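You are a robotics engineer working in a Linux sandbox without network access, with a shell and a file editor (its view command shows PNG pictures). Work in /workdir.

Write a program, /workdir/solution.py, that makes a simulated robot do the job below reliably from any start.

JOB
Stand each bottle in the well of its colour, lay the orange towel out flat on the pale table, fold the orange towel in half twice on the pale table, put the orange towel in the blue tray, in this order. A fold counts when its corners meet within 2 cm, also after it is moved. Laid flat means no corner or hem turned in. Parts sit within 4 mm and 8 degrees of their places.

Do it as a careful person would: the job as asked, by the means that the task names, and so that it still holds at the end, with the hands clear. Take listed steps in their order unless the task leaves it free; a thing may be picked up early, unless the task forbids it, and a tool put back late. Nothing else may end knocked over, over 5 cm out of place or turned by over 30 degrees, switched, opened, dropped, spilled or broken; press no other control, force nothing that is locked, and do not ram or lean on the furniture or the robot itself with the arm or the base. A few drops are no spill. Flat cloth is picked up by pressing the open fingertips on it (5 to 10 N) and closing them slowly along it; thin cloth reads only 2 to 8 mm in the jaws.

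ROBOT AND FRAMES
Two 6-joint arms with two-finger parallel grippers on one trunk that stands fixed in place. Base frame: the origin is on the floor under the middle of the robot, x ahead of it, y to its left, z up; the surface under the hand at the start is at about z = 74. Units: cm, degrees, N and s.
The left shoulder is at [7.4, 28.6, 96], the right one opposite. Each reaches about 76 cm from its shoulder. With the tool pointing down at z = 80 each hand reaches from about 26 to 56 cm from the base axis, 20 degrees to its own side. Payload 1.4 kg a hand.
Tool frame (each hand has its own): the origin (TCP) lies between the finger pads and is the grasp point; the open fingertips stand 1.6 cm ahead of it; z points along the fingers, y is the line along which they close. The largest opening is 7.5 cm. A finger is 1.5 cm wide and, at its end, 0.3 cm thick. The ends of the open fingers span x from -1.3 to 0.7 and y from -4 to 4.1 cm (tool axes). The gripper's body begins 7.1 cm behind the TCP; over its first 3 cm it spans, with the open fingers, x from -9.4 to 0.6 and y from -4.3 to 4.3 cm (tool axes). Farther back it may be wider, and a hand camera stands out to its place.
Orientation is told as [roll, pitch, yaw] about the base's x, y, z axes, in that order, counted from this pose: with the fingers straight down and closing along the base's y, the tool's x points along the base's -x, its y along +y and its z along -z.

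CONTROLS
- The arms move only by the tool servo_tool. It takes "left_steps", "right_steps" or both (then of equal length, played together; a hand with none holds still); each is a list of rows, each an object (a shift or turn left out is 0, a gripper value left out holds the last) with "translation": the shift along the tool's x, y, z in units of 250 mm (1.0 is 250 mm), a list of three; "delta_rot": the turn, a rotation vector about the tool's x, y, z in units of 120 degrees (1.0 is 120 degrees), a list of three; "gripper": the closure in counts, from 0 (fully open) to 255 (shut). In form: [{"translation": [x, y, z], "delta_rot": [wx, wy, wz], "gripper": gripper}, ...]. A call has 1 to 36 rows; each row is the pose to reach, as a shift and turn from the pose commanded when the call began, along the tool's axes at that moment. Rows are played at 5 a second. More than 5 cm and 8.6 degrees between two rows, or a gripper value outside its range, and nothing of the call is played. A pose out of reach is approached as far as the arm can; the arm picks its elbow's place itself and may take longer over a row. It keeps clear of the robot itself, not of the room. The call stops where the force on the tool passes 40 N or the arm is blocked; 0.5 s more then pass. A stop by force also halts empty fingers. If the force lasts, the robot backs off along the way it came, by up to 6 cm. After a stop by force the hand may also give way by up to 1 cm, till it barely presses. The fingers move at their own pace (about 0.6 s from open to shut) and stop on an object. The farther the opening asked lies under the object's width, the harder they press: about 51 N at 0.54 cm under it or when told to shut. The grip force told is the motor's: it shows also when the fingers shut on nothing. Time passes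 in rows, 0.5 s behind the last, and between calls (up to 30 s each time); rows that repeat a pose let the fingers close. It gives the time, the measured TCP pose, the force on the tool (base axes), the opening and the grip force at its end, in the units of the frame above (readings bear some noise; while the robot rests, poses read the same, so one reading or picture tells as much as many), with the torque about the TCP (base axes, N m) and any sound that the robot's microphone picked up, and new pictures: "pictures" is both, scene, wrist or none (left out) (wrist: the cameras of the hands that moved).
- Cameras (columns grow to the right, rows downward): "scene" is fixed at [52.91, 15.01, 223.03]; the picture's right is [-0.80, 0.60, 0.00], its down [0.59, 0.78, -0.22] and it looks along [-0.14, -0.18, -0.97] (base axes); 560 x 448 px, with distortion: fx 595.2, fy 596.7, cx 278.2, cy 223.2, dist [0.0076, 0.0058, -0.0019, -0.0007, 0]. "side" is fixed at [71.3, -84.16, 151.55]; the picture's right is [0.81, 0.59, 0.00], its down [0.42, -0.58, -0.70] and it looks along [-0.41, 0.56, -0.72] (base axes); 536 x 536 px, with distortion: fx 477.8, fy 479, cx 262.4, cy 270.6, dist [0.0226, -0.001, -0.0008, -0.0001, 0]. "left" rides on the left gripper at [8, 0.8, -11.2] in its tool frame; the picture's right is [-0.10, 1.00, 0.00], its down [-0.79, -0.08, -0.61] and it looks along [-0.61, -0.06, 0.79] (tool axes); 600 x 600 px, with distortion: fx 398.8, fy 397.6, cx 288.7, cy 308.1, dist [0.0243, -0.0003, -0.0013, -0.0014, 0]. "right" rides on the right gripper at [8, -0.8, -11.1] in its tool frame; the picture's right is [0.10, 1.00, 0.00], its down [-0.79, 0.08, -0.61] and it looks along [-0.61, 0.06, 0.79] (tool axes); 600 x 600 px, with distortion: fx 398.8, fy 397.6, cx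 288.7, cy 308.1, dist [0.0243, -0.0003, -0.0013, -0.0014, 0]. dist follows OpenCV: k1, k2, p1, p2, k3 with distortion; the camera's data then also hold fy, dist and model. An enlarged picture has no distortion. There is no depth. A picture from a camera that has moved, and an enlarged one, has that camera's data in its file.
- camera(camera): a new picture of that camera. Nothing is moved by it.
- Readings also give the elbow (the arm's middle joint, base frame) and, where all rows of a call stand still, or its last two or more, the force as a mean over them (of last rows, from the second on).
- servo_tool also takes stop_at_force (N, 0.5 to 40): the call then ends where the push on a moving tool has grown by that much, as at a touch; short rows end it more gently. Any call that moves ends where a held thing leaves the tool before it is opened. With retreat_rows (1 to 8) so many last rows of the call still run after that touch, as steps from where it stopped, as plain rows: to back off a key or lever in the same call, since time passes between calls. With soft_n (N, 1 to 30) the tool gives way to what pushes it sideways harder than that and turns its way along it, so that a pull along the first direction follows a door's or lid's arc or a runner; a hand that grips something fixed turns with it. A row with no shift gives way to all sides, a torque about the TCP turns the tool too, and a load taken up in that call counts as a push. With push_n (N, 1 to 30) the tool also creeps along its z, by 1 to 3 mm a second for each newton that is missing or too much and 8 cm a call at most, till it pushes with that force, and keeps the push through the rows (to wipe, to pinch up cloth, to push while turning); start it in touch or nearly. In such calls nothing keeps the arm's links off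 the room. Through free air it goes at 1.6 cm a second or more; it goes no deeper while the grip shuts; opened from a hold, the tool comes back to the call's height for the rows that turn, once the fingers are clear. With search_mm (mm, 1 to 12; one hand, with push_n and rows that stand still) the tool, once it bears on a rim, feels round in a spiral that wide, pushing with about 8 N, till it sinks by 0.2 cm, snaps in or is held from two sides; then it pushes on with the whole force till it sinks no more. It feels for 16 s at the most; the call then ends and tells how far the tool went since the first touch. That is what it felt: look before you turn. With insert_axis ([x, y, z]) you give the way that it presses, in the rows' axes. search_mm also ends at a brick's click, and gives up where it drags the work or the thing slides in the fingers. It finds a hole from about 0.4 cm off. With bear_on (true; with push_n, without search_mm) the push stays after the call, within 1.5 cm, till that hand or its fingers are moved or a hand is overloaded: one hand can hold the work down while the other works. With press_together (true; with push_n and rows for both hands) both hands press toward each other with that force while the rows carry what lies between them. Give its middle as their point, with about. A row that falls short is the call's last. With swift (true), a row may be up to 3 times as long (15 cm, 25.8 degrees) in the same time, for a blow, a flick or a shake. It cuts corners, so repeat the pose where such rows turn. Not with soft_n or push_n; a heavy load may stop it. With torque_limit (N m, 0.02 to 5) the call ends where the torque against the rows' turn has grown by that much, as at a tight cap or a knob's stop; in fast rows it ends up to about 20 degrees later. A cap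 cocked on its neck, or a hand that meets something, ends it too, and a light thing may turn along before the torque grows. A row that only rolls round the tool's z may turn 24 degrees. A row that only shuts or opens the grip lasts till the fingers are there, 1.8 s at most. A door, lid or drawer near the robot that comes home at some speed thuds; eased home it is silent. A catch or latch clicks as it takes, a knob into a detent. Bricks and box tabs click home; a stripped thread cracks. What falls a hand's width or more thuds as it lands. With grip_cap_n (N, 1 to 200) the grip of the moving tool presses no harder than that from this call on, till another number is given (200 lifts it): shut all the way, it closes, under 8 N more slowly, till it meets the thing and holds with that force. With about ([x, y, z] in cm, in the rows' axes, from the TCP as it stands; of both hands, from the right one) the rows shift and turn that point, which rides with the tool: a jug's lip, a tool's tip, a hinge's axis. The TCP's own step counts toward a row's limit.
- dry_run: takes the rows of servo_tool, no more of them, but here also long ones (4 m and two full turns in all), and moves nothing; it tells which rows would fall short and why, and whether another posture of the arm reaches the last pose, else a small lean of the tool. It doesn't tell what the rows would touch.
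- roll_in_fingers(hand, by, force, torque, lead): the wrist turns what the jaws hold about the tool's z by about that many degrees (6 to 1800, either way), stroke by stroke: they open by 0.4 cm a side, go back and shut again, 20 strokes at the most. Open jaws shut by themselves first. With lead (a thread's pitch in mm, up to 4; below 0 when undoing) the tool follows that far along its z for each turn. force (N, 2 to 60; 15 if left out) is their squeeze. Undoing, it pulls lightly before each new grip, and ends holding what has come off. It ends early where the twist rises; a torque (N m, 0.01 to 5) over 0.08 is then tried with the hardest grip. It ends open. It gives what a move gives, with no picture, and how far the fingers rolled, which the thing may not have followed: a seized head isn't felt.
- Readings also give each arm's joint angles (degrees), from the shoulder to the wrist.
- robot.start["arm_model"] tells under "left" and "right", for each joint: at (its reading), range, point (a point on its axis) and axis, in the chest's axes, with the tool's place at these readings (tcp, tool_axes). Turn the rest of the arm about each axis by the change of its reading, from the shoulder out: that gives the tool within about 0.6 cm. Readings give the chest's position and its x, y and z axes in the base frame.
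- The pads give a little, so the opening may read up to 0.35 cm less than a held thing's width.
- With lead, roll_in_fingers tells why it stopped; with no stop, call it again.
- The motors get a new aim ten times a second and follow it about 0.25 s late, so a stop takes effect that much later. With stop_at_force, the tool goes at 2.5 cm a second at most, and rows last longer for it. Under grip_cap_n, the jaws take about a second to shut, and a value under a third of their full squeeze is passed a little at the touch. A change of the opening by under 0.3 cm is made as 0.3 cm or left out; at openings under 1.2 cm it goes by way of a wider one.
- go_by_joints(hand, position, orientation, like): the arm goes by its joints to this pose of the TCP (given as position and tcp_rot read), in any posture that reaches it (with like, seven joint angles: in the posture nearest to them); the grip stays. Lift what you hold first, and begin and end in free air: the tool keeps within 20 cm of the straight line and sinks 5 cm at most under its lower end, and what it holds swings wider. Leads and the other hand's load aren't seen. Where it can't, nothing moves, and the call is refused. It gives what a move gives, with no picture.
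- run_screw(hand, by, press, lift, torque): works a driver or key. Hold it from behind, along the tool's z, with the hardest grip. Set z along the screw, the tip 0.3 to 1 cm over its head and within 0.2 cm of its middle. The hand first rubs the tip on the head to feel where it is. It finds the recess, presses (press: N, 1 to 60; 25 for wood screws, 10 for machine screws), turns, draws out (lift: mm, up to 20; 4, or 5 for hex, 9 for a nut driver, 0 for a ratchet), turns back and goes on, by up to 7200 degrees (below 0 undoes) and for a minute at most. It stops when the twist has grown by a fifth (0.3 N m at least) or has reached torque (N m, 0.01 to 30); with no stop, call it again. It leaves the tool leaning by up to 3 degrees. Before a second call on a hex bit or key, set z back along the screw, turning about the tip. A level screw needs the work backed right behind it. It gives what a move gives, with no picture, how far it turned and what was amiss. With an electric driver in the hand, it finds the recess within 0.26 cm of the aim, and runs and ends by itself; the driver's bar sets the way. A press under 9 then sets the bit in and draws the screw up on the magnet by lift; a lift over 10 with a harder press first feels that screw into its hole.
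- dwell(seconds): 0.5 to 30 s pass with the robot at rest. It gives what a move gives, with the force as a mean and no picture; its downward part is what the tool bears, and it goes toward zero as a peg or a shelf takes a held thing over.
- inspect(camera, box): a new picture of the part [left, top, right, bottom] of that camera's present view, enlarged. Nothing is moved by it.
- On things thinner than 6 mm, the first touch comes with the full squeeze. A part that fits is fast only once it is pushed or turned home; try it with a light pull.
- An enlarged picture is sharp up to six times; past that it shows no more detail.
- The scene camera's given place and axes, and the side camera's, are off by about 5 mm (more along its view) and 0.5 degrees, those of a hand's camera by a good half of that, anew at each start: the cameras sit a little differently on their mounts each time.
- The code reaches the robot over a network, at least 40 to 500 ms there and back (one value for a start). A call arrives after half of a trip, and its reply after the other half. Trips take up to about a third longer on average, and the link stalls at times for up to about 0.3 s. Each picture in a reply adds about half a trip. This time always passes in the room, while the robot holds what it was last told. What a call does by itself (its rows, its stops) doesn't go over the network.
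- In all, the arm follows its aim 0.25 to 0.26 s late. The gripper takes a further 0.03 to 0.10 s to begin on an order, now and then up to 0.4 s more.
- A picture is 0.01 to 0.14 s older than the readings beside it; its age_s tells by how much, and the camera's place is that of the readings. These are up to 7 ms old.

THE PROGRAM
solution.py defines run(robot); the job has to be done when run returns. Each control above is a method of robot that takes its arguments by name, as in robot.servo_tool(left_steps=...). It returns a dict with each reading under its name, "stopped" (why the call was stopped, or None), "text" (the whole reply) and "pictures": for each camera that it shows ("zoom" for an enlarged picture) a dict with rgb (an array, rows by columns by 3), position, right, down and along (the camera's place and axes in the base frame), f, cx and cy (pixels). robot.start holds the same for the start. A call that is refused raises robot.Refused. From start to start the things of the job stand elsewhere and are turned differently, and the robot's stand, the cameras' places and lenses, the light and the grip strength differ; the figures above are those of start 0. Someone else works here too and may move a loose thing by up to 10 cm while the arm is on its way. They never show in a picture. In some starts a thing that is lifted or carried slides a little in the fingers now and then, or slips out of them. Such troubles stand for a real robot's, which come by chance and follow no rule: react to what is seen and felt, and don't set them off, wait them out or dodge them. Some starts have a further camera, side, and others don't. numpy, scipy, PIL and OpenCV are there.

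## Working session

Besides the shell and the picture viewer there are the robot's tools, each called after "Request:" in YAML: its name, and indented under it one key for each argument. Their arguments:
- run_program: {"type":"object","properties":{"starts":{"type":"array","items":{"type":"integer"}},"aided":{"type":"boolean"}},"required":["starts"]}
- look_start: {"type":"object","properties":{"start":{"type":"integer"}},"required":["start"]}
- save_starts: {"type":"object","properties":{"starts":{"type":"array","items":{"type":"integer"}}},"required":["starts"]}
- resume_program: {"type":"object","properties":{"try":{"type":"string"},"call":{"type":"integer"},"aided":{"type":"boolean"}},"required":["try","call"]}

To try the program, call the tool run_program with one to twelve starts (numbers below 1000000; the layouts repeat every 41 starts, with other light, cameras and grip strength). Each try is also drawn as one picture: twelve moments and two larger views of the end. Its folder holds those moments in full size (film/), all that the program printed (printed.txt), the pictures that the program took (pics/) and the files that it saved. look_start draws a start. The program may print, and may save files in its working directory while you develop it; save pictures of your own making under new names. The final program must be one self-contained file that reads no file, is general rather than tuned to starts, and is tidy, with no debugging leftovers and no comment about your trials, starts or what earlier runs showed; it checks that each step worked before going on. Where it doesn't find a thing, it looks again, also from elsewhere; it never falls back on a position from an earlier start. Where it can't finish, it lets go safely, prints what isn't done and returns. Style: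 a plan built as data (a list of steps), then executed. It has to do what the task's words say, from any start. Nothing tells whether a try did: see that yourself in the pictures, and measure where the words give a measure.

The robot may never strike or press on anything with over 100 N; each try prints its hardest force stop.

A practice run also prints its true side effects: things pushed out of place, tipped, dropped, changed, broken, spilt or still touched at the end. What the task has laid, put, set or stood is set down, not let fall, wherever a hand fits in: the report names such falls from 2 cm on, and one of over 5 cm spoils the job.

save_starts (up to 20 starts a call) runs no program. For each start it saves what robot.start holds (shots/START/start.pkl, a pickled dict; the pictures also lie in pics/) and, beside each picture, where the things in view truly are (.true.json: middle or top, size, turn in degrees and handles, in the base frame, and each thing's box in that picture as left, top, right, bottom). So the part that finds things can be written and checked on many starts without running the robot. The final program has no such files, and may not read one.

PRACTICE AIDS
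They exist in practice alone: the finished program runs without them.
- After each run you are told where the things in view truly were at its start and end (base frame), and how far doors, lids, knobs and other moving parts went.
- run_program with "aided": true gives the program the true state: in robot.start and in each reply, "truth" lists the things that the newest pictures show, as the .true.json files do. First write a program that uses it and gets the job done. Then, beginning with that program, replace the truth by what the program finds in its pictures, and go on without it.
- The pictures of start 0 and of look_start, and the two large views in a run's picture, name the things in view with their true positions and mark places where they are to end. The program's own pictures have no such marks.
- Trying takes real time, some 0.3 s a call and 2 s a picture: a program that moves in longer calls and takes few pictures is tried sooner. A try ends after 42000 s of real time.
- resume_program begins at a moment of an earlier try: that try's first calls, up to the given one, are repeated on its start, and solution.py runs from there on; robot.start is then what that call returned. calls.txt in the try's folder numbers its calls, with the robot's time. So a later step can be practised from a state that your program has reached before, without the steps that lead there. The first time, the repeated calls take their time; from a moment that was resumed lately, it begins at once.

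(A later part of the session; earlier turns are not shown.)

```bash
cd /workdir && cat src/p8_towel.py
```

```text
# ---------------------------------------------------------------- laying the towel flat

WORK_AREA = Grid((17, -62), (70, 16), 4)
HIGH_REACH = 73.8

# How corners are pinched: how far from the near edge, and how far the jaws are turned and tilted.
# Two layers are taken nearly square to the edge, or the outer one would go slack between the hands.
Grip = namedtuple("Grip", "layers depth splay tilt")
SINGLE, DOUBLE = Grip(1, 3.5, SPLAY, 1.5), Grip(2, 4.6, 12.0, 7.0)


def survey_tray(rig, room):
    for _ in range(3):
        view = rig.look(TABLE.corners())
        with contextlib.suppress(Trouble):
            room.tray = find_tray(view, behind_arms(rig, view.table_points()))
            break
    return view


def survey_towel(rig, room, height=LAYER):
    """With the arms out of the way, find the tray and the towel's outline."""
    raise_hands(rig, room.obstacles())
    clear_view(rig, WORK_AREA.points(), room.obstacles())
    hidden = partial(behind_arms, rig)
    rough = find_towel(survey_tray(rig, room), hidden).points[::8]
    room.towel = find_towel(rig.look(np.vstack([rough + way for way in circle(3, count=8)])),
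                            hidden, height)
    dbg_towel(room)  #dbg


def plan_lane(obstacles):
    """The room beside the flat towel where it fits best, and the frame of its near edge there."""
    x, y, facing = combinations((23, 25, 27), np.arange(-24, 3, 0.5), range(-16, 17, 4))
    x += abs(facing) / 5
    hems = at_height(combinations(np.linspace(-3, 48, 35), TOWEL_WIDTH * np.r_[-0.5, 0.5]).T, 0)
    points = at_height(np.c_[x, y], BOARD_Z)[:, None] + hems @ turn_by(-facing[:, None] * UP)
    gap = np.min([box_distance(box, at_height(points, box.pose.p[2])).min(1) for box in obstacles], 0)
    best = np.argmin(np.maximum(6 - gap, 0) ** 2 + 99 * (gap < -0.4) + ((x - 23) / 2) ** 2
                     + ((y + 5) / 8) ** 2 + (facing / 8) ** 2)
    return gap[best], frame([x[best], y[best], TABLE_Z], facing[best])


def push_tray(rig, room, by):
    """Push the tray's outer wall: from within to move it aside, and from without to bring it back."""
    before, obstacles = room.tray.p, room.obstacles(but=["tray"])
    wall = -TRAY_SIZE[1] / 2 + 0.2 + 0.9 * np.sign(by)
    tips = placed(room.tray, [[0, wall + 2 * np.sign(by), 2], [0, wall - by, 2]])
    yaw, lean = combinations(bearing(room.tray.R[:, 1]) - np.r_[0, 180], range(-24, 25, 8))[..., None]
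    ways = tip_pose(tips, attitude(yaw + [0, 0], lean))
    cost = (lean[:, 0] / 10) ** 2 + awkwardness(rig, "right", ways, obstacles, 7.0).max(1)
    cost += awkwardness(rig, "right", aloft(chosen(ways, np.s_[:, 0])), obstacles, 7.0)
    dbg("push tray", by, cost.min(), yaw[cost.argmin()], lean[cost.argmin()])  #dbg
    if np.isinf(cost.min()):
        raise Trouble("the tray's wall is out of reach")
    start, end = (chosen(ways, (cost.argmin(), k)) for k in (0, 1))
    hover(rig, {"right": start}, room.obstacles(), 7.0)
    rig.go("right", start, stop_at_force=12)
    room.tray_shift += by
    rig.move({"right": [end, shifted(end, unit(start.p - end.p))]}, speed=5)
    rig.move({"right": [shifted(rig.arms["right"].aim, 4 * UP)]})
    survey_towel(rig, room)
    dbg("tray moved", (before - room.tray.p) @ room.tray.R)  #dbg
    room.tray_shift += np.clip((before - room.tray.p) @ room.tray.R[:, 1] / by - 1, -1, 0.3) * by


def spare_room(room, by=0.0):
    """The room beside the flat towel if the tray is moved aside by so much."""
    tray = slab(shifted(room.tray, -by * room.tray.R[:, 1]), TRAY_SIZE, 0.5)
    return plan_lane(room.obstacles(but=["tray"]) + [tray])[0]


def make_room(rig, room):
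    """Move the tray aside as far as the towel needs, over bare table only."""
    need = next((by for by in (3, 4.5, 6, 7.5, 9) if spare_room(room, by) > 4.3), 10)
    beyond = TRAY_SIZE[1] / 2 + np.arange(2.0, need + 2)
    rows = placed(room.tray, at_height(combinations(-beyond, range(-17, 18))[::-1].T, 0))
    clear_view(rig, rows, room.obstacles())
    view = rig.look(rows)
    taken = (sample(wooden(view), view.pixel(rows)) < 0.5) & view.shows(rows, 2) & ~behind_arms(rig, rows)
    blocked = beyond[taken.reshape(len(beyond), -1).mean(1) > 0.15] - TRAY_SIZE[1] / 2
    dbg("make room", need, taken.reshape(len(beyond), -1).mean(1))  #dbg
    by = np.min(blocked - 1.5, initial=need)
    if by < 1:
        raise Trouble("there is no bare table beside the tray")
    push_tray(rig, room, by)


def confirm_towel(rig, room, hand, point):
    """Make sure, by the camera of a hovering hand, that the towel still lies as it did at this point."""
    view, loop = rig.hand_view(hand), room.towel.points
    inward = unit(np.cross(UP, np.roll(loop, -8, 0) - np.roll(loop, 8, 0)))
    near = norm((loop - point)[:, :2]) < 9
    bare = wooden(view) & (tint(view)[..., 0] < 0.24)
    cloth = coloured(view, "orange") & (view.rgb[..., 0] > 110)
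    for depth, wrong in ((2.5, bare), (-2.5, cloth)):
        probes = np.array([at_height(loop + depth * inward, z)[near] for z in (TABLE_Z, point[2])])
        seen = view.shows(probes).all(0)
        dbg("confirm", hand, depth, seen.sum(), np.sum(sample(wrong, view.pixel(probes)).min(0) > 0.5))  #dbg
        if np.sum(sample(wrong, view.pixel(probes)).min(0) > 0.5) > 0.3 * seen.sum() + 3:
            raise Trouble("the towel is not where it was")


def take_edge(rig, room, corners, grip, goal, splay):
    """Pinch up the corners of the towel's near edge, to lay them down at the frame goal.

    Gives the hands' yaws to the edge, and where each holds the cloth, counted from its corner.
    """
    line, height = edge_between(*corners), grip.layers * LAYER
    corners, pinches, then = dict(zip(HANDS, corners)), {}, {}
    for hand, side in HANDS.items():
        anchor = corners[hand] + line.R @ [grip.depth, -2.7 * side, height]
        pinches[hand] = Pinch(anchor, bearing(line.R[:, 0]) - side * grip.splay, 5.8, grip.tilt)
        end = Pose(placed(goal, local(line, anchor) + 3 * UP),
                   goal.R @ turn("z", side * (splay + grip.splay)))
        then[hand] = joined(end, inverted(Pose(anchor, line.R)))
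    cost, poses = plan_pinches(rig, pinches, room.obstacles(), 6, then)
    dbg("take edge", cost, {h: (yaw_of(p.R).round(), p.R[:, 2]) for h, p in poses.items()})  #dbg
    if np.isinf(cost):
        raise Trouble("the towel's corners are out of reach")
    hover(rig, poses, room.obstacles(), 5.8)
    for hand in HANDS:
        confirm_towel(rig, room, hand, corners[hand] + (height + 0.8) * UP)
    pinned = pinch_cloth(rig, pinches, poses)
    dbg_hold(rig)  #dbg
    return ({hand: yaw_to_cloth(pinches[hand], poses[hand]) for hand in HANDS},
            {hand: (pinned[hand] - corners[hand]) @ line.R for hand in HANDS})


def corner_pairs(outline):
    """Pairs of a left and a right corner, the likeliest ends of a near, short edge first."""
    pairs = []
    for left, right in itertools.permutations(find_corners(outline), 2):
        line, apart = edge_between(left.point, right.point), norm(left.point - right.point)
        facing = abs(bearing(line.R[:, 0]))
        if facing < 100 and 9 < apart < 36:
            cloth = local(line, outline.points)[:, 0]
            doubt = (np.sqrt(min(left.flaw, 16)) + np.sqrt(min(right.flaw, 16))
                     + max(facing - 30, 0) / 10 + line.p[0] / 4 + min(-cloth.min(), cloth.max()) / 3
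                     + abs(apart - TOWEL_WIDTH) / (4 if apart < TOWEL_WIDTH else 2))
            pairs.append((doubt, left, right))
    return [pair[1:] for pair in sorted(pairs, key=lambda pair: pair[0])]


def is_short_edge(left, right):
    """Whether two corners lie open at the ends of a short edge that faces the robot."""
    facing = bearing(left.point - right.point) - 90
    return (abs(norm(left.point - right.point) - TOWEL_WIDTH + 0.8) < 1.8 and abs(facing) < 45
            and all(corner.flaw < 6 and abs(wrapped(bearing(corner.inward) - facing + 45 * side)) < 20
                    for corner, side in ((left, 1), (right, -1))))


def tip_pinches(outline, corner, depth):
    """Pinches at a tip of the towel, and beside it in case it lies against something."""
    for steps in (0, 10, -10, 20, -20):
        loop = np.roll(outline.points, -norm(outline.points - corner.point).argmin() - steps, 0)
        inward = unit(np.cross(UP, loop[10] - loop[-10]))
        yield Pinch(loop[0] + depth * inward + 1.4 * UP, bearing(inward), 6.2, 8.0)


def plan_tip(rig, room, lane, hand, corners):
    """The first of these corners that a hand can take, with the pinch and the pose for it."""
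    later = Pose(placed(lane, [15, 12 * HANDS[hand], 10]), lane.R @ turn("z", -18 * HANDS[hand]))
    for corner in corners:
        for pinch in tip_pinches(room.towel, corner, 4.3 + 0.5 * (room.misses % 3)):
            then = {hand: joined(later, inverted(frame(pinch.anchor, pinch.inward)))}
            cost, poses = plan_pinches(rig, {hand: pinch}, room.obstacles(), 12, then)
            dbg("tip", hand, pinch.anchor, round(pinch.inward), corner.flaw, cost)  #dbg
            if np.isfinite(cost):
                return corner, pinch, poses[hand]
    raise Trouble(f"no tip of the towel is in reach of the {hand} hand")


def take_tip(rig, room, hand, pinch, pose):
    hover(rig, {hand: pose}, room.obstacles(), pinch.opening)
    room.misses += 1
    pinch_cloth(rig, {hand: pinch}, {hand: pose})
    room.misses = 0
    return {hand: yaw_to_cloth(pinch, pose)}


def take_tips(rig, room, lane):
    """Pinch up one tip of a crumpled towel, draw its neighbour out of the folds, and add that one.

    Gives the yaws to the cloth of those hands that got hold of it.
    """
    obstacles, pairs = room.obstacles(), corner_pairs(room.towel)
    corners = [pair[0] for pair in pairs] + find_corners(room.towel)
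    first, pinch, pose = plan_tip(rig, room, lane, "left", corners)
    yaws = take_tip(rig, room, "left", pinch, pose)
    aslant = turn_by(50 * heading(pinch.inward - 90)) @ attitude(pinch.inward + yaws["left"])
    neighbours = [right.point for left, right in pairs if left is first]
    for second, draw in itertools.product(neighbours[:1], (21, 25)):
        way = heading(bearing(first.point - second) - 33)
        spot = np.clip(second + draw * way + 17 * UP, [27, -30, 0], [58, lane.p[1] + 16, 99])
        carry(rig, [({"left": Pose(spot, aslant)}, 30)], obstacles, speed=12)
        track = second + np.arange(draw - 8)[:, None] * way
        clear_view(rig, track.mean(0) + circle(12), obstacles, ["right"])
        room.towel = find_towel(rig.look_around(track.mean(0), 22), partial(behind_arms, rig))
        dbg_side(rig)  #dbg
        rated = [(norm(track - corner.point).min(), corner) for corner in find_corners(room.towel)]
        rated.sort(key=lambda pair: pair[0] / 3 + np.sqrt(min(pair[1].flaw, 25)))
        try:
            plan = plan_tip(rig, room, lane, "right", [corner for off, corner in rated if off < 10])
            return {**yaws, **take_tip(rig, room, "right", *plan[1:])}
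        except Trouble:
            dbg("second tip:", sys.exc_info()[1])  #dbg
            rig.set_jaws(["right"], 5.0)
            raise_hands(rig, obstacles, ["right"])
    return yaws


def shake_out(rig, room, lane, yaws):
    """Let the held towel hang free, and lay it away from the robot so that its free end lies open."""
    over, obstacles, span = partial(station, yaws, lane), room.obstacles(), 0
    if len(yaws) == 2:
        slack = min(hand_span(rig), 21)
        carry(rig, [over(12, 24, slack, -SPLAY, 60), over(12, 42, slack, 0, 60)], obstacles)
        carry(rig, [over(12, 42, 34, 0, 60)], obstacles, stop_at_force=7)
        span = hand_span(rig) - 0.7
        dbg("span", span)  #dbg
    if span > TOWEL_WIDTH + 2:
        carry(rig, [over(12, 48, 22, 0, 60)], obstacles)
        rig.set_jaws(["right"], 5.0)
        del yaws["right"]
    if len(yaws) == 1:
        make_way(rig, "right", obstacles)
    span, top = (span, 45.5) if len(yaws) == 2 else (12, 51)
    carry(rig, [over(1.5, top, span, 0, 60)], obstacles, speed=12, rest=4)
    dbg_side(rig)  #dbg
    # The free end has to touch down slowly and at a flat angle, or its hem gets tucked under.
    for speed, path in ((6, [(3, top - 1), (18, top - 8)]), (15, [(26, 28), (33, 17), (37, 5)])):
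        carry(rig, [over(*place, span, 0, 60) for place in path], obstacles, speed=speed)
    let_go(rig, dict.fromkeys(yaws, -lane.R[:, 0]), obstacles)


def hand_span(rig):
    return norm(rig.arms["left"].tip - rig.arms["right"].tip)


def taut_span(width, holds, grip):
    return width + holds["left"][1] - holds["right"][1] + 0.3 + 0.03 * grip.splay


def glance(rig, near, height):
    """The outline of what lies beyond the frame near, while the hands hold the towel."""
    view = rig.look(placed(near, rectangle(46, TOWEL_WIDTH + 10) + [29, 0, 0]))
    return find_towel(view, partial(behind_arms, rig), height)


def draw_out(rig, room, lane, line, yaws, holds):
    """Lift the held short edge, set the free end down far away, and draw the towel back."""
    over, obstacles = partial(station, yaws), room.obstacles()
    span = taut_span(TOWEL_WIDTH, holds, SINGLE)
    reach = next(ahead for ahead in np.arange(52, 0, -0.5) if all(
        norm((placed(lane, [ahead, side * span / 2, 0]) - shoulder(hand))[:2]) < HIGH_REACH
        for hand, side in HANDS.items()))
    carry(rig, [over(line, 4, 9, span, -SPLAY, 30), over(line, 8, 28, span, -20, 45),
                over(lane, 26, 47, span, 0, 60), over(lane, reach, 45.5, span, 0, 60)],
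          obstacles, speed=16, rest=4)
    dbg_side(rig)  #dbg
    carry(rig, [over(lane, reach - back, height, span, 0, 60)
                for back, height in ((0, 43.3), (3, 41.3), (7, 38.5))], obstacles, speed=6)
    dbg_side(rig)  #dbg
    carry(rig, [over(lane, reach - 19, 27, span, -10, 45), over(lane, reach - 30, 16, span, -20, 30)],
          obstacles, speed=12)
    far = find_far_edge(glance(rig, lane, LAYER), lane, TOWEL_WIDTH)
    ahead, aside, _ = local(lane, far.p)
    end = shifted(lane, lane.R @ [np.clip(ahead - 42.8, 0.5, 7), np.clip(aside, -1.5, 1.5), 0])
    dbg("far edge", ahead, aside, bearing(far.R[:, 0]) - bearing(lane.R[:, 0]), reach)  #dbg
    carry(rig, [over(end, 6, 7, span, -SPLAY, 20), over(end, 0, 1.6, span, -SPLAY, 15)],
          obstacles + [PLATE_BERTH._replace(rounding=3.8)], speed=10)
    dbg_hold(rig)  #dbg
    let_go(rig, {hand: -lane.R @ heading(-side * SPLAY) for hand, side in HANDS.items()},
           obstacles, (0.7, 1.8))


def flatten_towel(rig, room):
    """Hanging free opens one end of the towel, so it is laid out one way and then the other."""
    lane = plan_lane(room.obstacles())[1]
    edge = next(([left.point, right.point] for left, right in corner_pairs(room.towel)
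                 if is_short_edge(left, right)), None)
    shaken, room.shaken = room.shaken, False
    if edge and shaken:
        yaws, holds = take_edge(rig, room, edge, SINGLE, lane, -SPLAY)
        draw_out(rig, room, lane, edge_between(*edge), yaws, holds)
    else:
        shake_out(rig, room, lane, take_tips(rig, room, lane))
        room.shaken = True
    survey_towel(rig, room)


def lies_flat(room):
    sharp = [corner for corner in find_corners(room.towel) if corner.flaw < 8]
    return len(sharp) == 4 and has_size(room, WHOLE_WIDTH, WHOLE_LENGTH, 1.2)


# ---------------------------------------------------------------- folding and putting away

WHOLE_LENGTH, WHOLE_WIDTH = (43.5, 46.2), (27.8, 31.6)
HALF_LENGTH, HALF_WIDTH = (20.2, 23.8), (12.5, 16.5)

# The hands rise from the near edge and fall to 2 cm short of their goal, through places (ahead,
# height, share of the splay). There the crease should lie at depths from the far edge. The goal is
# the mirror image of the hold, less short at the left and right end, and aside to the left.
Fold = namedtuple("Fold", "grip rise fall depths short aside gain")
# Lifting the whole towel's edge high draws its far end into reach. Its upper half is laid a little
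# to the left, since the second fold will need less cloth for the inner layer than for the outer.
FIRST_FOLD = Fold(SINGLE, [(5, 6, -1), (6, 27, -0.4), (12, 17, 0)],
                  [(-7, 14.5, 0.3), (-2.7, 10, 0.7), (0, 3.3, 1)], (23.15, 22.85), (1.7, 1.0), 1.0, 1.8)
SECOND_FOLD = Fold(DOUBLE, [(6, 6, -1), (10, 8.5, -0.4)],
                   [(-8, 10.5, 0), (-3, 8.5, 0.6), (0, 4.5, 1)], (15.5, 15.5), (0.3, 0.0), 0.0, 0.0)


def plan_slide(rig, obstacles, now, goal, spot):
    """The cost and the hands' ways for sliding the towel by a spot and by the one opposite it."""
    twist = wrapped(bearing(goal.R[:, 0]) - bearing(now.R[:, 0]))
    yaw, lean, later = combinations(range(-180, 180, 15), *[range(-30, 31, 15)] * 2)[..., None]
    shares = np.linspace(0, 1, 7)
    frames = Pose(now.p + np.minimum(2 * shares[:, None], 1) * (goal.p - now.p),
                  turn("z", shares * twist) @ now.R)
    R = attitude(yaw + shares * twist, lean + shares * (later - lean))
    ways = {hand: tip_pose(frames.p + frames.R @ at_height(side * np.array(spot), 2 * LAYER), R)
            for hand, side in HANDS.items()}
    return best_pair(ways, {
        hand: (np.hypot(lean, later)[:, 0] / 30) ** 2
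        + awkwardness(rig, hand, way, obstacles, 6.0).max(1)
        + awkwardness(rig, hand, aloft(chosen(way, np.s_[:, 0])), obstacles, 6.0)
        for hand, way in ways.items()})


def turn_towel(rig, room):
    """Press open fingers on the halved towel and slide it round, so that its hems lie to the right."""
    obstacles, sheet = room.obstacles(), fit_sheet(room.towel)
    lane = plan_lane(obstacles)[1]
    facing = bearing(sheet.pose.R[:, 0]) - 90 * (sheet.sides[0] < sheet.sides[1])
    for twist, ahead, spot in itertools.product((-92, -80), (18.5, 15.5), [(-7.5, 10.5), (-7.5, 7.5)]):
        goal = Pose(placed(lane, [ahead, 0, 0]), lane.R @ turn("z", twist))
        cost, ways = plan_slide(rig, obstacles, frame(sheet.pose.p, facing), goal, spot)
        dbg("slide", spot, twist, cost, {h: (yaw_of(w.R)[[0, -1]], w.R[[0, -1], 2, 0]) for h, w in ways.items()})  #dbg
        if np.isfinite(cost):
            break
    else:
        raise Trouble("the halved towel cannot be turned where it lies")
    hover(rig, {hand: chosen(way, 0) for hand, way in ways.items()}, obstacles, 6.0)
    rig.travel({hand: [chosen(way, 0)] for hand, way in ways.items()}, speed=8, loaded=True)
    rig.travel({hand: [chosen(way, k) for k in (0, 0, 0, *range(len(way.p)))]
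                for hand, way in ways.items()}, speed=5, push_n=2)
    rig.move({hand: [shifted(arm.aim, 2.5 * UP)] for hand, arm in rig.arms.items()})
    survey_towel(rig, room, 2 * LAYER)


def fold_towel(rig, room, fold):
    """Lay the near edge on the far one."""
    sheet, obstacles, grip = fit_sheet(room.towel), room.obstacles(), fold.grip
    near, width = edge_between(*sheet.corners[:2]), max(sheet.sides[0], sheet.sides[2] - 0.5)
    yaws, holds = take_edge(rig, room, sheet.corners[:2], grip,
                            Pose(placed(near, [22, 0, 0]), near.R), grip.splay)
    over, span, thick = partial(station, yaws), taut_span(width, holds, grip), grip.layers * LAYER

    def ending(short):
        return edge_between(*(
            placed(far, holds[hand] * [-1, 1, 0] + [-by, fold.aside + side * width / 2, 0])
            for (hand, side), by in zip(HANDS.items(), short)))

    def arc(line, path):
        return [over(line, ahead, height, span, share * grip.splay, 25) for ahead, height, share in path]

    carry(rig, arc(near, fold.rise), obstacles, speed=12)
    far = find_far_edge(glance(rig, near, thick), near, sheet.sides[2] + 0.3)
    dbg("far edge", local(near, far.p), bearing(far.R[:, 0]) - bearing(near.R[:, 0]), holds)  #dbg
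    dbg_side(rig)  #dbg
    carry(rig, arc(ending(np.add(fold.short, 2)), fold.fall), obstacles, speed=10)
    # The crease rolls on by half of the way that the hands go.
    behind = find_crease(glance(rig, near, 2 * thick), far, width, fold.depths)
    end = ending(fold.short - np.clip(fold.gain * behind, -2, 3))
    carry(rig, [over(end, 0, 0.8 + 2 * thick, min(span, hand_span(rig)), grip.splay, 25)],
          obstacles, speed=5)
    dbg_hold(rig)  #dbg
    let_go(rig, {hand: far.R @ heading(side * grip.splay) for hand, side in HANDS.items()},
           obstacles, (2.2, 3.3))
    room.packet_facing = 0.0
    survey_towel(rig, room, 2 * thick)


def has_size(room, across, ahead, ragged=2.4):
    """Whether the towel is a neat rectangle whose sides are within these bounds."""
    sheet = fit_sheet(room.towel)
    least, most = np.transpose(2 * [across, ahead])
    return sheet.ragged < ragged and np.all((least < sheet.sides) & (sheet.sides < most))


def is_turned(room):
    return has_size(room, HALF_LENGTH, WHOLE_WIDTH)


def is_halved(room):
    return has_size(room, WHOLE_WIDTH, HALF_LENGTH) or is_turned(room)


def is_quartered(room):
    return has_size(room, HALF_LENGTH, HALF_WIDTH) or has_size(room, HALF_WIDTH, HALF_LENGTH)


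def is_stowed(room):
    inside = np.all(abs(local(room.tray, room.towel.points))[:, :2] < TRAY_SIZE[:2] / 2)
    return inside and is_quartered(room)


def tray_walls(tray):
    length, width, height = TRAY_SIZE
    return [slab(shifted(tray, tray.R @ [x * length / 2, y * width / 2, 0]),
                 np.array([abs(y) * length, abs(x) * width, height]) + 0.2)
            for x, y in ((1, 0), (-1, 0), (0, 1), (0, -1))]


def take_spine(rig, room, spine):
    """Nip the folded towel's second crease like a book's spine; gives the hand's yaw to it.

    A deeper bite would take in more of the upper half than of the lower, and drag it askew.
    """
    hand, obstacles, widths = "right", room.obstacles(), np.r_[np.arange(6.5, 1.2, -0.5), 0]
    pinch = Pinch(placed(spine, [2.0, -0.5, 5.8]), bearing(spine.R[:, 0]), widths[0], 56.0)
    later = Pose(spine.p + [0, -15, 5], turn("yz", [pinch.tilt, 60]))
    cost, poses = plan_pinches(rig, {hand: pinch}, obstacles, 4, {hand: joined(later, inverted(spine))})
    dbg("spine", cost, yaw_of(poses[hand].R), poses[hand].R[:, 2])  #dbg
    if np.isinf(cost):
        raise Trouble("the folded towel is out of reach")
    hover(rig, poses, obstacles, pinch.opening)
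    confirm_towel(rig, room, hand, spine.p + 3.5 * UP)
    descend(rig, hand, poses[hand], 0.2)
    aim = rig.arms[hand].aim
    rig.move({hand: [closed_to(pinch, aim, max(width, 1)) for width in widths]}, opening=widths)
    check_hold(rig, [hand])
    dbg_hold(rig)  #dbg
    return yaw_to_cloth(pinch, aim)


def put_in_tray(rig, room):
    """Tow the folded towel over the tray's rim by its spine: hanging free would fan out its corners."""
    corners = fit_sheet(room.towel).corners
    spine = max((edge_between(corners[k - 1], corners[k]) for k in range(4)),
                key=lambda edge: edge.R[:, 0] @ heading(room.packet_facing))
    yaw = take_spine(rig, room, spine)
    middle = Pose(placed(spine, [7.3, 0, 0]), spine.R)

    def towed(line, ahead, height, tilt):
        R = line.R @ attitude(yaw, 0, -np.sign(yaw) * tilt)
        return {"right": Pose(placed(line, [ahead - 5.8, -0.5, height]), R)}, 12

    for _ in range(3):
        tray = room.tray
        goal = frame(tray.p, 90 + 0.65 * bearing(tray.R[:, 0]))
        way, twist = placed(goal, [25, 0, 0]) - middle.p, turn_vector(goal.R @ middle.R.T)
        # The towel is pulled as early in its turn as can be, and pushed as late.
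        frames = [Pose(middle.p + np.minimum(share * way, share ** 2 * way),
                       turn_by(share * twist) @ middle.R) for share in np.linspace(0, 1, 5)]
        room.packet_facing, middle = 60, frames[-1]
        carry(rig, [towed(line, 0, 2.6, 20) for line in frames], room.obstacles(), speed=5)
        survey_tray(rig, room)
        if norm(room.tray.p - tray.p) < 2:
            break
    obstacles, room.packet_facing = room.obstacles(but=["tray"]) + tray_walls(room.tray), 90
    carry(rig, [towed(goal, *place) for place in ((21.3, 9, 10), (15, 9.5, 6), (9, 8.5, 6))],
          obstacles, speed=7)
    dbg_side(rig, 18)  #dbg
    carry(rig, [towed(goal, *place) for place in ((3.5, 6.5, 6), (0, 2.6, 10))], obstacles, speed=7)
    dbg_side(rig, 18)  #dbg
    rig.set_jaws(["right"], [1.5, 2.5, 3.5, 4.5])
    survey_towel(rig, room, 4 * LAYER)
```

```bash
cd /workdir && cat src/p7_cloth.py src/p6_towel_see.py src/p9_job.py
```

```text
# ---------------------------------------------------------------- handling cloth

EMPTY_JAWS = 0.12
SPLAY = 36.0
TILTS = combinations(*[range(-105, 106, 15)] * 3).T
TILTS = TILTS[norm(TILTS) <= 106]
PLATE_BERTH = OWN_BODY[0]._replace(rounding=1.5)

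# One finger pins the cloth at the anchor. The other starts outside it, lower by the tilt, and
# sweeps along the bearing inward.
Pinch = namedtuple("Pinch", "anchor inward opening tilt")


def best_pair(poses, costs):
    """The least cost for one or both hands, and the pose or row of poses that each takes for it."""
    if len(poses) == 1:
        (hand, total), = costs.items()
        return total.min(), {hand: chosen(poses[hand], total.argmin())}
    few = {hand: np.argsort(costs[hand])[:90] for hand in HANDS}
    (left, radii), (right, _) = (arm_balls(hand, chosen(poses[hand], few[hand]), HAND_ROOM)
                                 for hand in HANDS)
    gap = norm(left[:, None, ..., :7, None, :] - right[..., None, :7, :]) - radii[:7, None] - radii[:7]
    total = (costs["left"][few["left"], None] + costs["right"][few["right"]]
             + tightness(gap.reshape(*gap.shape[:2], -1).min(-1)))
    picks = np.unravel_index(total.argmin(), total.shape)
    return total.min(), {hand: chosen(poses[hand], few[hand][k]) for hand, k in zip(HANDS, picks)}


def to_inner_finger(pinch, R):
    return R[..., 1] * np.sign(R[..., 1] @ heading(pinch.inward))[..., None]


def closed_to(pinch, pose, width):
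    """The pose at which jaws that have closed to this width keep to the anchor and to the table."""
    return shifted(pose, to_inner_finger(pinch, pose.R) * [1, 1, -1] * (pinch.opening - width) / 2)


def plan_pinches(rig, pinches, obstacles, freedom, then=None):
    """The cost and the hands' poses for their pinches.

    freedom tells how far the jaws may turn, and then gives each hand a motion that is to follow.
    """
    off, flip, lean = combinations(freedom * np.arange(-2, 3) / 1.5, (90, -90), range(-36, 43, 6))
    poses, costs, obstacles = {}, {}, obstacles + [PLATE_BERTH]
    for hand, pinch in pinches.items():
        R = (attitude(pinch.inward + flip + off, 0, -np.sign(flip) * pinch.tilt)
             @ turn_by(np.outer(lean, [0, -1, 0])))
        tips = pinch.anchor - pinch.opening / 2 * to_inner_finger(pinch, R)
        # A leaning finger stands on one corner of its end.
        tips += 0.5 * R[..., 0] * np.clip(3 * R[:, 2:, 0], -1, 1)
        poses[hand] = low = tip_pose(tips, R)
        other = rig.arms[opposite(hand)].aim if len(pinches) == 1 else None
        costs[hand] = (off / freedom) ** 2 + (lean / 25) ** 2 + sum(
            awkwardness(rig, hand, shifted(low, z * UP), obstacles, pinch.opening, other) / 2
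            for z in (0, 7, TRAVEL_Z - pinch.anchor[2]))
        if then:
            later = awkwardness(rig, hand, joined(then[hand], low), obstacles)
            change = np.hypot(np.subtract.outer(off + flip, off + flip), np.subtract.outer(lean, lean))
            costs[hand] += np.minimum((later + (change / 20) ** 2).min(1), 30)
    return best_pair(poses, costs)


def hover(rig, poses, obstacles, opening):
    """Bring open hands a little over their poses, from above."""
    approach(rig, {hand: aloft(pose) for hand, pose in poses.items()}, obstacles, opening=opening)
    rig.travel({hand: [shifted(pose, z * UP) for z in (7, 5)] for hand, pose in poses.items()})


def pinch_cloth(rig, pinches, poses):
    """From above: press the open fingertips on the cloth, close them along it and lift it.

    Gives the point of the cloth that each hand pinned.
    """
    rig.travel({hand: [shifted(pose, z * UP) for z in (2.5, 1, 0)] for hand, pose in poses.items()},
               loaded=True)
    for hand, pinch in pinches.items():
        pose = poses[hand]
        widths = np.r_[[pinch.opening] * 4, np.arange(pinch.opening, 1.2, -0.5), 0]
        # Rows in which the hand stands still would each wait for the fingers.
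        way = [shifted(closed_to(pinch, pose, width), 0.12 * (1 - k % 2) * pose.R[:, 0])
               for k, width in enumerate(widths)]
        press = {"push_n": 6, "insert_axis": (-UP @ pose.R).tolist()}
        if rig.move({hand: way}, opening=widths, **press):
            rig.set_jaws([hand], 0.0, **press)
    pinned = {hand: rig.arms[hand].tip for hand in poses}
    rig.travel({hand: [Pose(rig.arms[hand].pose.p + 3.5 * UP, pose.R)]
                for hand, pose in poses.items()}, speed=8)
    check_hold(rig, poses)
    return pinned


def holding(rig):
    return [hand for hand, arm in rig.arms.items() if EMPTY_JAWS < arm.opening < 3]


def check_hold(rig, hands):
    for hand in hands:
        if hand not in holding(rig):
            raise Trouble(f"the {hand} hand holds no cloth")


def carry(rig, stations, obstacles, **options):
    """Lead held cloth through stations.

    A station is ({hand: the fingertip's place with the tool's axes}, how far these may turn).
    """
    poses = {hand: arm.aim for hand, arm in rig.arms.items()}
    ways, obstacles = {hand: [] for hand in stations[0][0]}, obstacles + [PLATE_BERTH]
    for tips, freedom in stations:
        between = unit(tips["left"].p - tips["right"].p) if len(tips) > 1 else np.zeros(3)
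        turned = (norm(TILTS) ** 2 - 0.5 * (TILTS @ between) ** 2) / freedom ** 2
        choices, costs = {}, {}
        for hand, tip in tips.items():
            choices[hand] = tip_pose(tip.p, turn_by(TILTS) @ tip.R)
            motion = norm(inverse(hand, choices[hand]) - inverse(hand, poses[hand]))
            other = None if len(tips) > 1 else poses[opposite(hand)]
            costs[hand] = (turned + (motion / 120) ** 2
                           + awkwardness(rig, hand, choices[hand], obstacles, other=other))
        cost, best = best_pair(choices, costs)
        dbg("  carry", [(h[0], tips[h].p, turn_vector(best[h].R @ tips[h].R.T).round()) for h in tips], cost)  #dbg
        if np.isinf(cost):
            raise Trouble("the cloth cannot be carried there")
        poses.update(best)
        for hand in tips:
            ways[hand].append(best[hand])
    stopped = rig.move(ways, loaded=len(ways) > 1, **options)
    if stopped and (stopped == OUT_OF_REACH or "stop_at_force" not in options):
        raise Trouble(stopped)
    check_hold(rig, ways)


def station(yaws, line, ahead, height, span, splay, freedom):
    """Hands over a line on the table; splay turns their jaws toward the corners' diagonals."""
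    return {hand: Pose(placed(line, [ahead, HANDS[hand] * span / 2, height]),
                       line.R @ attitude(yaw + HANDS[hand] * splay))
            for hand, yaw in yaws.items()}, freedom


def yaw_to_cloth(pinch, pose):
    return 90 * np.sign(wrapped(yaw_of(pose.R) - pinch.inward))


def let_go(rig, outward, obstacles, dabs=()):
    """Open the jaws with the inner fingers at rest, and leave each the way that its hem points.

    On their way these fingers dab the hem down, at the given distances.
    """
    aims, widths = {hand: rig.arms[hand].aim for hand in outward}, np.arange(1.5, 5.6)

    def leg(hand, width, along, rise):
        aim = aims[hand]
        drift = aim.R[:, 1] * np.sign(aim.R[:, 1] @ outward[hand])
        pose = shifted(aim, drift * (width - 0.5) / 2 + along * outward[hand] + rise * UP)
        lowest = placed(pose, FINGERTIP)[2] - abs(drift[2]) * width / 2
        return shifted(pose, max(TABLE_Z + 0.9 - lowest, 0) * UP)

    def room_along(hand, way):
        return min(clearance(hand, stacked(way), obstacles + [PLATE_BERTH], widths[-1]).min(), 0.3)

    rig.move({hand: [leg(hand, w, 0, 0) for w in widths] for hand in aims}, opening=widths, loaded=True)
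    # A hem that is to be dabbed at its very end is first left free to spring open.
    path = [(0, 2.2), (dabs[0] - 1, 1)] if dabs and dabs[0] > 1 else []
    path += [(at + 0.2 * k, rise) for at in dabs for k, rise in enumerate((0.2, -1.1, -1.1, 0.3))]
    path += [(dabs[-1] + 1, 2), (dabs[-1] + 1.2, 4)] if dabs else [(0.6, 0.3), (1, 2), (1.5, 4)]
    rig.move({hand: max(([leg(hand, widths[-1], share * along, rise) for along, rise in path]
                         for share in (1, 0.5, 0)), key=partial(room_along, hand)) for hand in aims},
             speed=8, loaded=True)
    raise_hands(rig, obstacles, outward)


# ---------------------------------------------------------------- seeing the towel

TOWEL_LENGTH, TOWEL_WIDTH, LAYER = 44.8, 29.8, 0.6
# Points of the outline, anticlockwise and a quarter of a cm apart, and which of them are truly
# the towel's edge rather than that of the picture or of an arm.
Outline = namedtuple("Outline", "points sure")
# inward halves the corner; flaw is near 0 where it is square and sharp, with straight sides.
Corner = namedtuple("Corner", "point inward angle flaw")
# Corners and sides run anticlockwise from the near left; ragged is the outline's distance from them.
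Sheet = namedtuple("Sheet", "pose corners sides ragged")


def find_towel(view, hidden, height=LAYER):
    """The towel's outline in a view; hidden tells which points of the table cannot be seen."""
    orange = coloured(view, "orange")
    parts = patches(morph(mask_from_above(view, orange, TABLE), cv2.MORPH_OPEN, 3), 900)
    if not parts:
        raise Trouble("the orange towel is not in sight")
    extent = TABLE.point(np.argwhere(parts[0]))
    grid = Grid(extent.min(0) - 5, extent.max(0) + 5, 0.08)
    mask = morph(mask_from_above(view, orange, grid, TABLE_Z + 0.7 * height), cv2.MORPH_OPEN, 2)
    contours = cv2.findContours(mask.astype(np.uint8), cv2.RETR_EXTERNAL, cv2.CHAIN_APPROX_NONE)[0]
    points = smoothed(grid.point(max(contours, key=cv2.contourArea)[:, 0, ::-1]), 2)
    along = np.r_[0, np.cumsum(norm(np.diff(points, axis=0)))]
    points = np.stack([np.interp(np.arange(0, along[-1], 0.25), along, v) for v in points.T], -1)
    beside = points + 0.7 * unit(np.cross(np.roll(points, -2, 0) - np.roll(points, 2, 0), UP))
    on_wood = minimum_filter1d(sample(wooden(view), view.pixel(beside)), 7, mode="wrap") > 0.9
    return Outline(points, view.shows(points, 4) & (on_wood | ~hidden(points)))


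def smoothed(loop, sigma):
    return gaussian_filter1d(loop, sigma, axis=0, mode="wrap")


def area_within(points):
    return np.cross(points, np.roll(points, -1, 0))[:, 2].sum() / 2


def find_corners(outline):
    """All places where the outline juts out."""
    loop = smoothed(outline.points, 1.2)
    near, middle, far = (np.array([np.roll(loop, -k, 0), np.roll(loop, k, 0)]) for k in (4, 10, 16))
    sides = unit(far - near)
    angle = (bearing(sides[1]) - bearing(sides[0])) % 360
    bent = norm(np.cross(middle - near, sides)).sum(0)
    blunt = norm(np.cross(outline.points - near, sides)).sum(0)
    flaw = ((angle - 88) / 15) ** 2 + (bent / 0.2) ** 2 + (np.maximum(blunt - 0.25, 0) / 0.3) ** 2
    jut = (bearing(middle[1] - loop) - bearing(middle[0] - loop)) % 360
    peaks = ((jut == minimum_filter1d(jut, 21, mode="wrap")) & (jut < 155)
             & minimum_filter1d(outline.sure, 17, mode="wrap"))
    inward = unit(np.cross(UP, middle[0] - middle[1]))
    return [Corner(outline.points[k], inward[k], angle[k], flaw[k]) for k in np.flatnonzero(peaks)]


def edge_between(left, right):
    """A frame in the middle of an edge, with its y toward the left end."""
    return frame(at_height((left + right) / 2, TABLE_Z), bearing(left - right) - 90)


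def fit_sheet(outline):
    """The four-sided figure that is nearest to an outline."""
    facing = (cv2.minAreaRect(outline.points[:, :2].astype(np.float32))[2] + 45) % 90 - 45
    corners = outline.points[(outline.points @ heading(facing + 135 + 90 * np.arange(4)).T).argmax(0)]
    sides = np.roll(corners, -1, 0) - corners
    inside = np.cross(unit(sides), outline.points[:, None] - corners)[..., 2].min(1)
    facing = bearing(sides[1] - sides[3] + np.cross(UP, sides[0] - sides[2]))
    return Sheet(frame(corners.mean(0), facing), corners, norm(sides), abs(inside).max())


def find_far_edge(outline, near, width):
    """The frame of the edge that stays on the table while the one at near is lifted."""
    points = outline.points[outline.sure]
    points = points[local(near, points)[:, 0] > 12]
    if len(points) < 40:
        raise Trouble("the towel's far edge is not in sight")
    guess = Pose(placed(near, [np.percentile(local(near, points)[:, 0], 85), 0, 0]), near.R)
    points = points[local(guess, points)[:, 0] > -9]
    spread = np.array([5, 2, 0, 0, 0, 8])

    def misses(values):
        seen = local(moved(guess, values * spread), points)
        return np.r_[np.maximum(seen[:, 0], abs(seen[:, 1]) - width / 2) / 0.3, values]

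    return moved(guess, spread * least_squares(misses, np.zeros(6), loss="soft_l1").x)


def find_crease(outline, far, width, depths):
    """How much farther than depths a crease lies from the far edge, at its left and right end."""
    x, y = local(far, outline.points[outline.sure])[:, :2].T
    behind = -x - np.interp(-y, [-width / 2, width / 2], depths)
    along = (abs(behind) < 3) & (abs(y) < width / 2 - 2)
    if along.sum() < 16:
        return np.zeros(2)

    def misses(line):
        return np.r_[(line[0] + line[1] * y - behind)[along] / 0.3, line[1] / 0.01]

    middle, slope = least_squares(misses, [0, 0], loss="soft_l1").x
    dbg("crease", along.sum(), middle + slope * width * np.array([0.5, -0.5]))  #dbg
    return middle + slope * width * np.array([0.4, -0.4])


# ---------------------------------------------------------------- the job

# act makes one attempt and looks at its outcome, done judges that outcome, recover makes ready for
# another attempt after a mishap, and needs is the step whose outcome this one builds on.
Step = namedtuple("Step", "name act done recover attempts needs")


def recover_bottles(rig, room):
    if not holds_bottle(rig, room):
        room.held = None
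        rig.set_jaws(HANDS, 3.9, grip_cap_n=200)
    survey_bench(rig, room)
    if room.held:
        park_bottle(rig, room)


def recover_towel(rig, room):
    """Lay down whatever cloth the hands still hold, and look at it afresh."""
    hands = holding(rig)
    if hands:
        lane, arms = plan_lane(room.obstacles())[1], rig.arms
        tips = np.array([arms[hand].tip for hand in hands])
        for hand in set(HANDS) - set(hands):
            rig.set_jaws([hand], 5.0)
            raise_hands(rig, room.obstacles(), [hand])
        drop = tips[:, 2].max() - TABLE_Z - 3.5
        with contextlib.suppress(Trouble):
            if drop > 10 and len(hands) == 1:
                make_way(rig, opposite(hands[0]), room.obstacles())
            way = placed(lane, [10, 0, 0]) - tips.mean(0) if drop > 10 else 0
            carry(rig, [({hand: Pose(at_height(tip + way * along, tip[2] - drop * down), arms[hand].aim.R)
                          for hand, tip in zip(hands, tips)}, 40) for along, down in ((0.7, 0.3), (1, 1))],
                  room.obstacles(but=["tray"]), speed=12)
    rig.set_jaws(HANDS, 5.0)
    survey_towel(rig, room)


def bottle_steps(room):
    return [Step(f"stand the {colour} bottle in its well", partial(seat_bottle, colour=colour),
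                 partial(Room.seated, colour=colour), recover_bottles, 6, None)
            for colour in bottle_order(room)]


def towel_steps():
    steps = [Step("make room for the towel", make_room, lambda room: spare_room(room) > 3.6,
                  recover_towel, 2, None)]
    needs = None
    for name, act, done, attempts in [
            ("lay the towel out flat", flatten_towel, lies_flat, 4),
            ("fold the towel in half", partial(fold_towel, fold=FIRST_FOLD), is_halved, 2),
            ("turn the halved towel", turn_towel, is_turned, 2),
            ("fold the towel in half again", partial(fold_towel, fold=SECOND_FOLD), is_quartered, 2),
            ("put the towel in the tray", put_in_tray, is_stowed, 2)]:
        needs = Step(name, act, done, recover_towel, attempts, needs)
        steps.append(needs)
    return steps + [Step("put the tray back", lambda rig, room: push_tray(rig, room, -room.tray_shift),
                         lambda room: abs(room.tray_shift) < 2, recover_towel, 3, None)]


def carry_out(rig, room, step, tries):
    """Attempt a step until it is done, making good the steps that it builds on if need be."""
    while not step.done(room):
        if tries[step.name] >= step.attempts or step.needs and not carry_out(rig, room, step.needs, tries):
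            return False
        tries[step.name] += 1
        dbg("STEP", step.name, tries[step.name])  #dbg
        for action in (step.act, step.recover, step.recover, step.recover):
            try:
                action(rig, room)
                break
            except Trouble as trouble:
                print(f"{step.name}: {trouble}")
                dbg("TROUBLE", trouble)  #dbg
    return True
```

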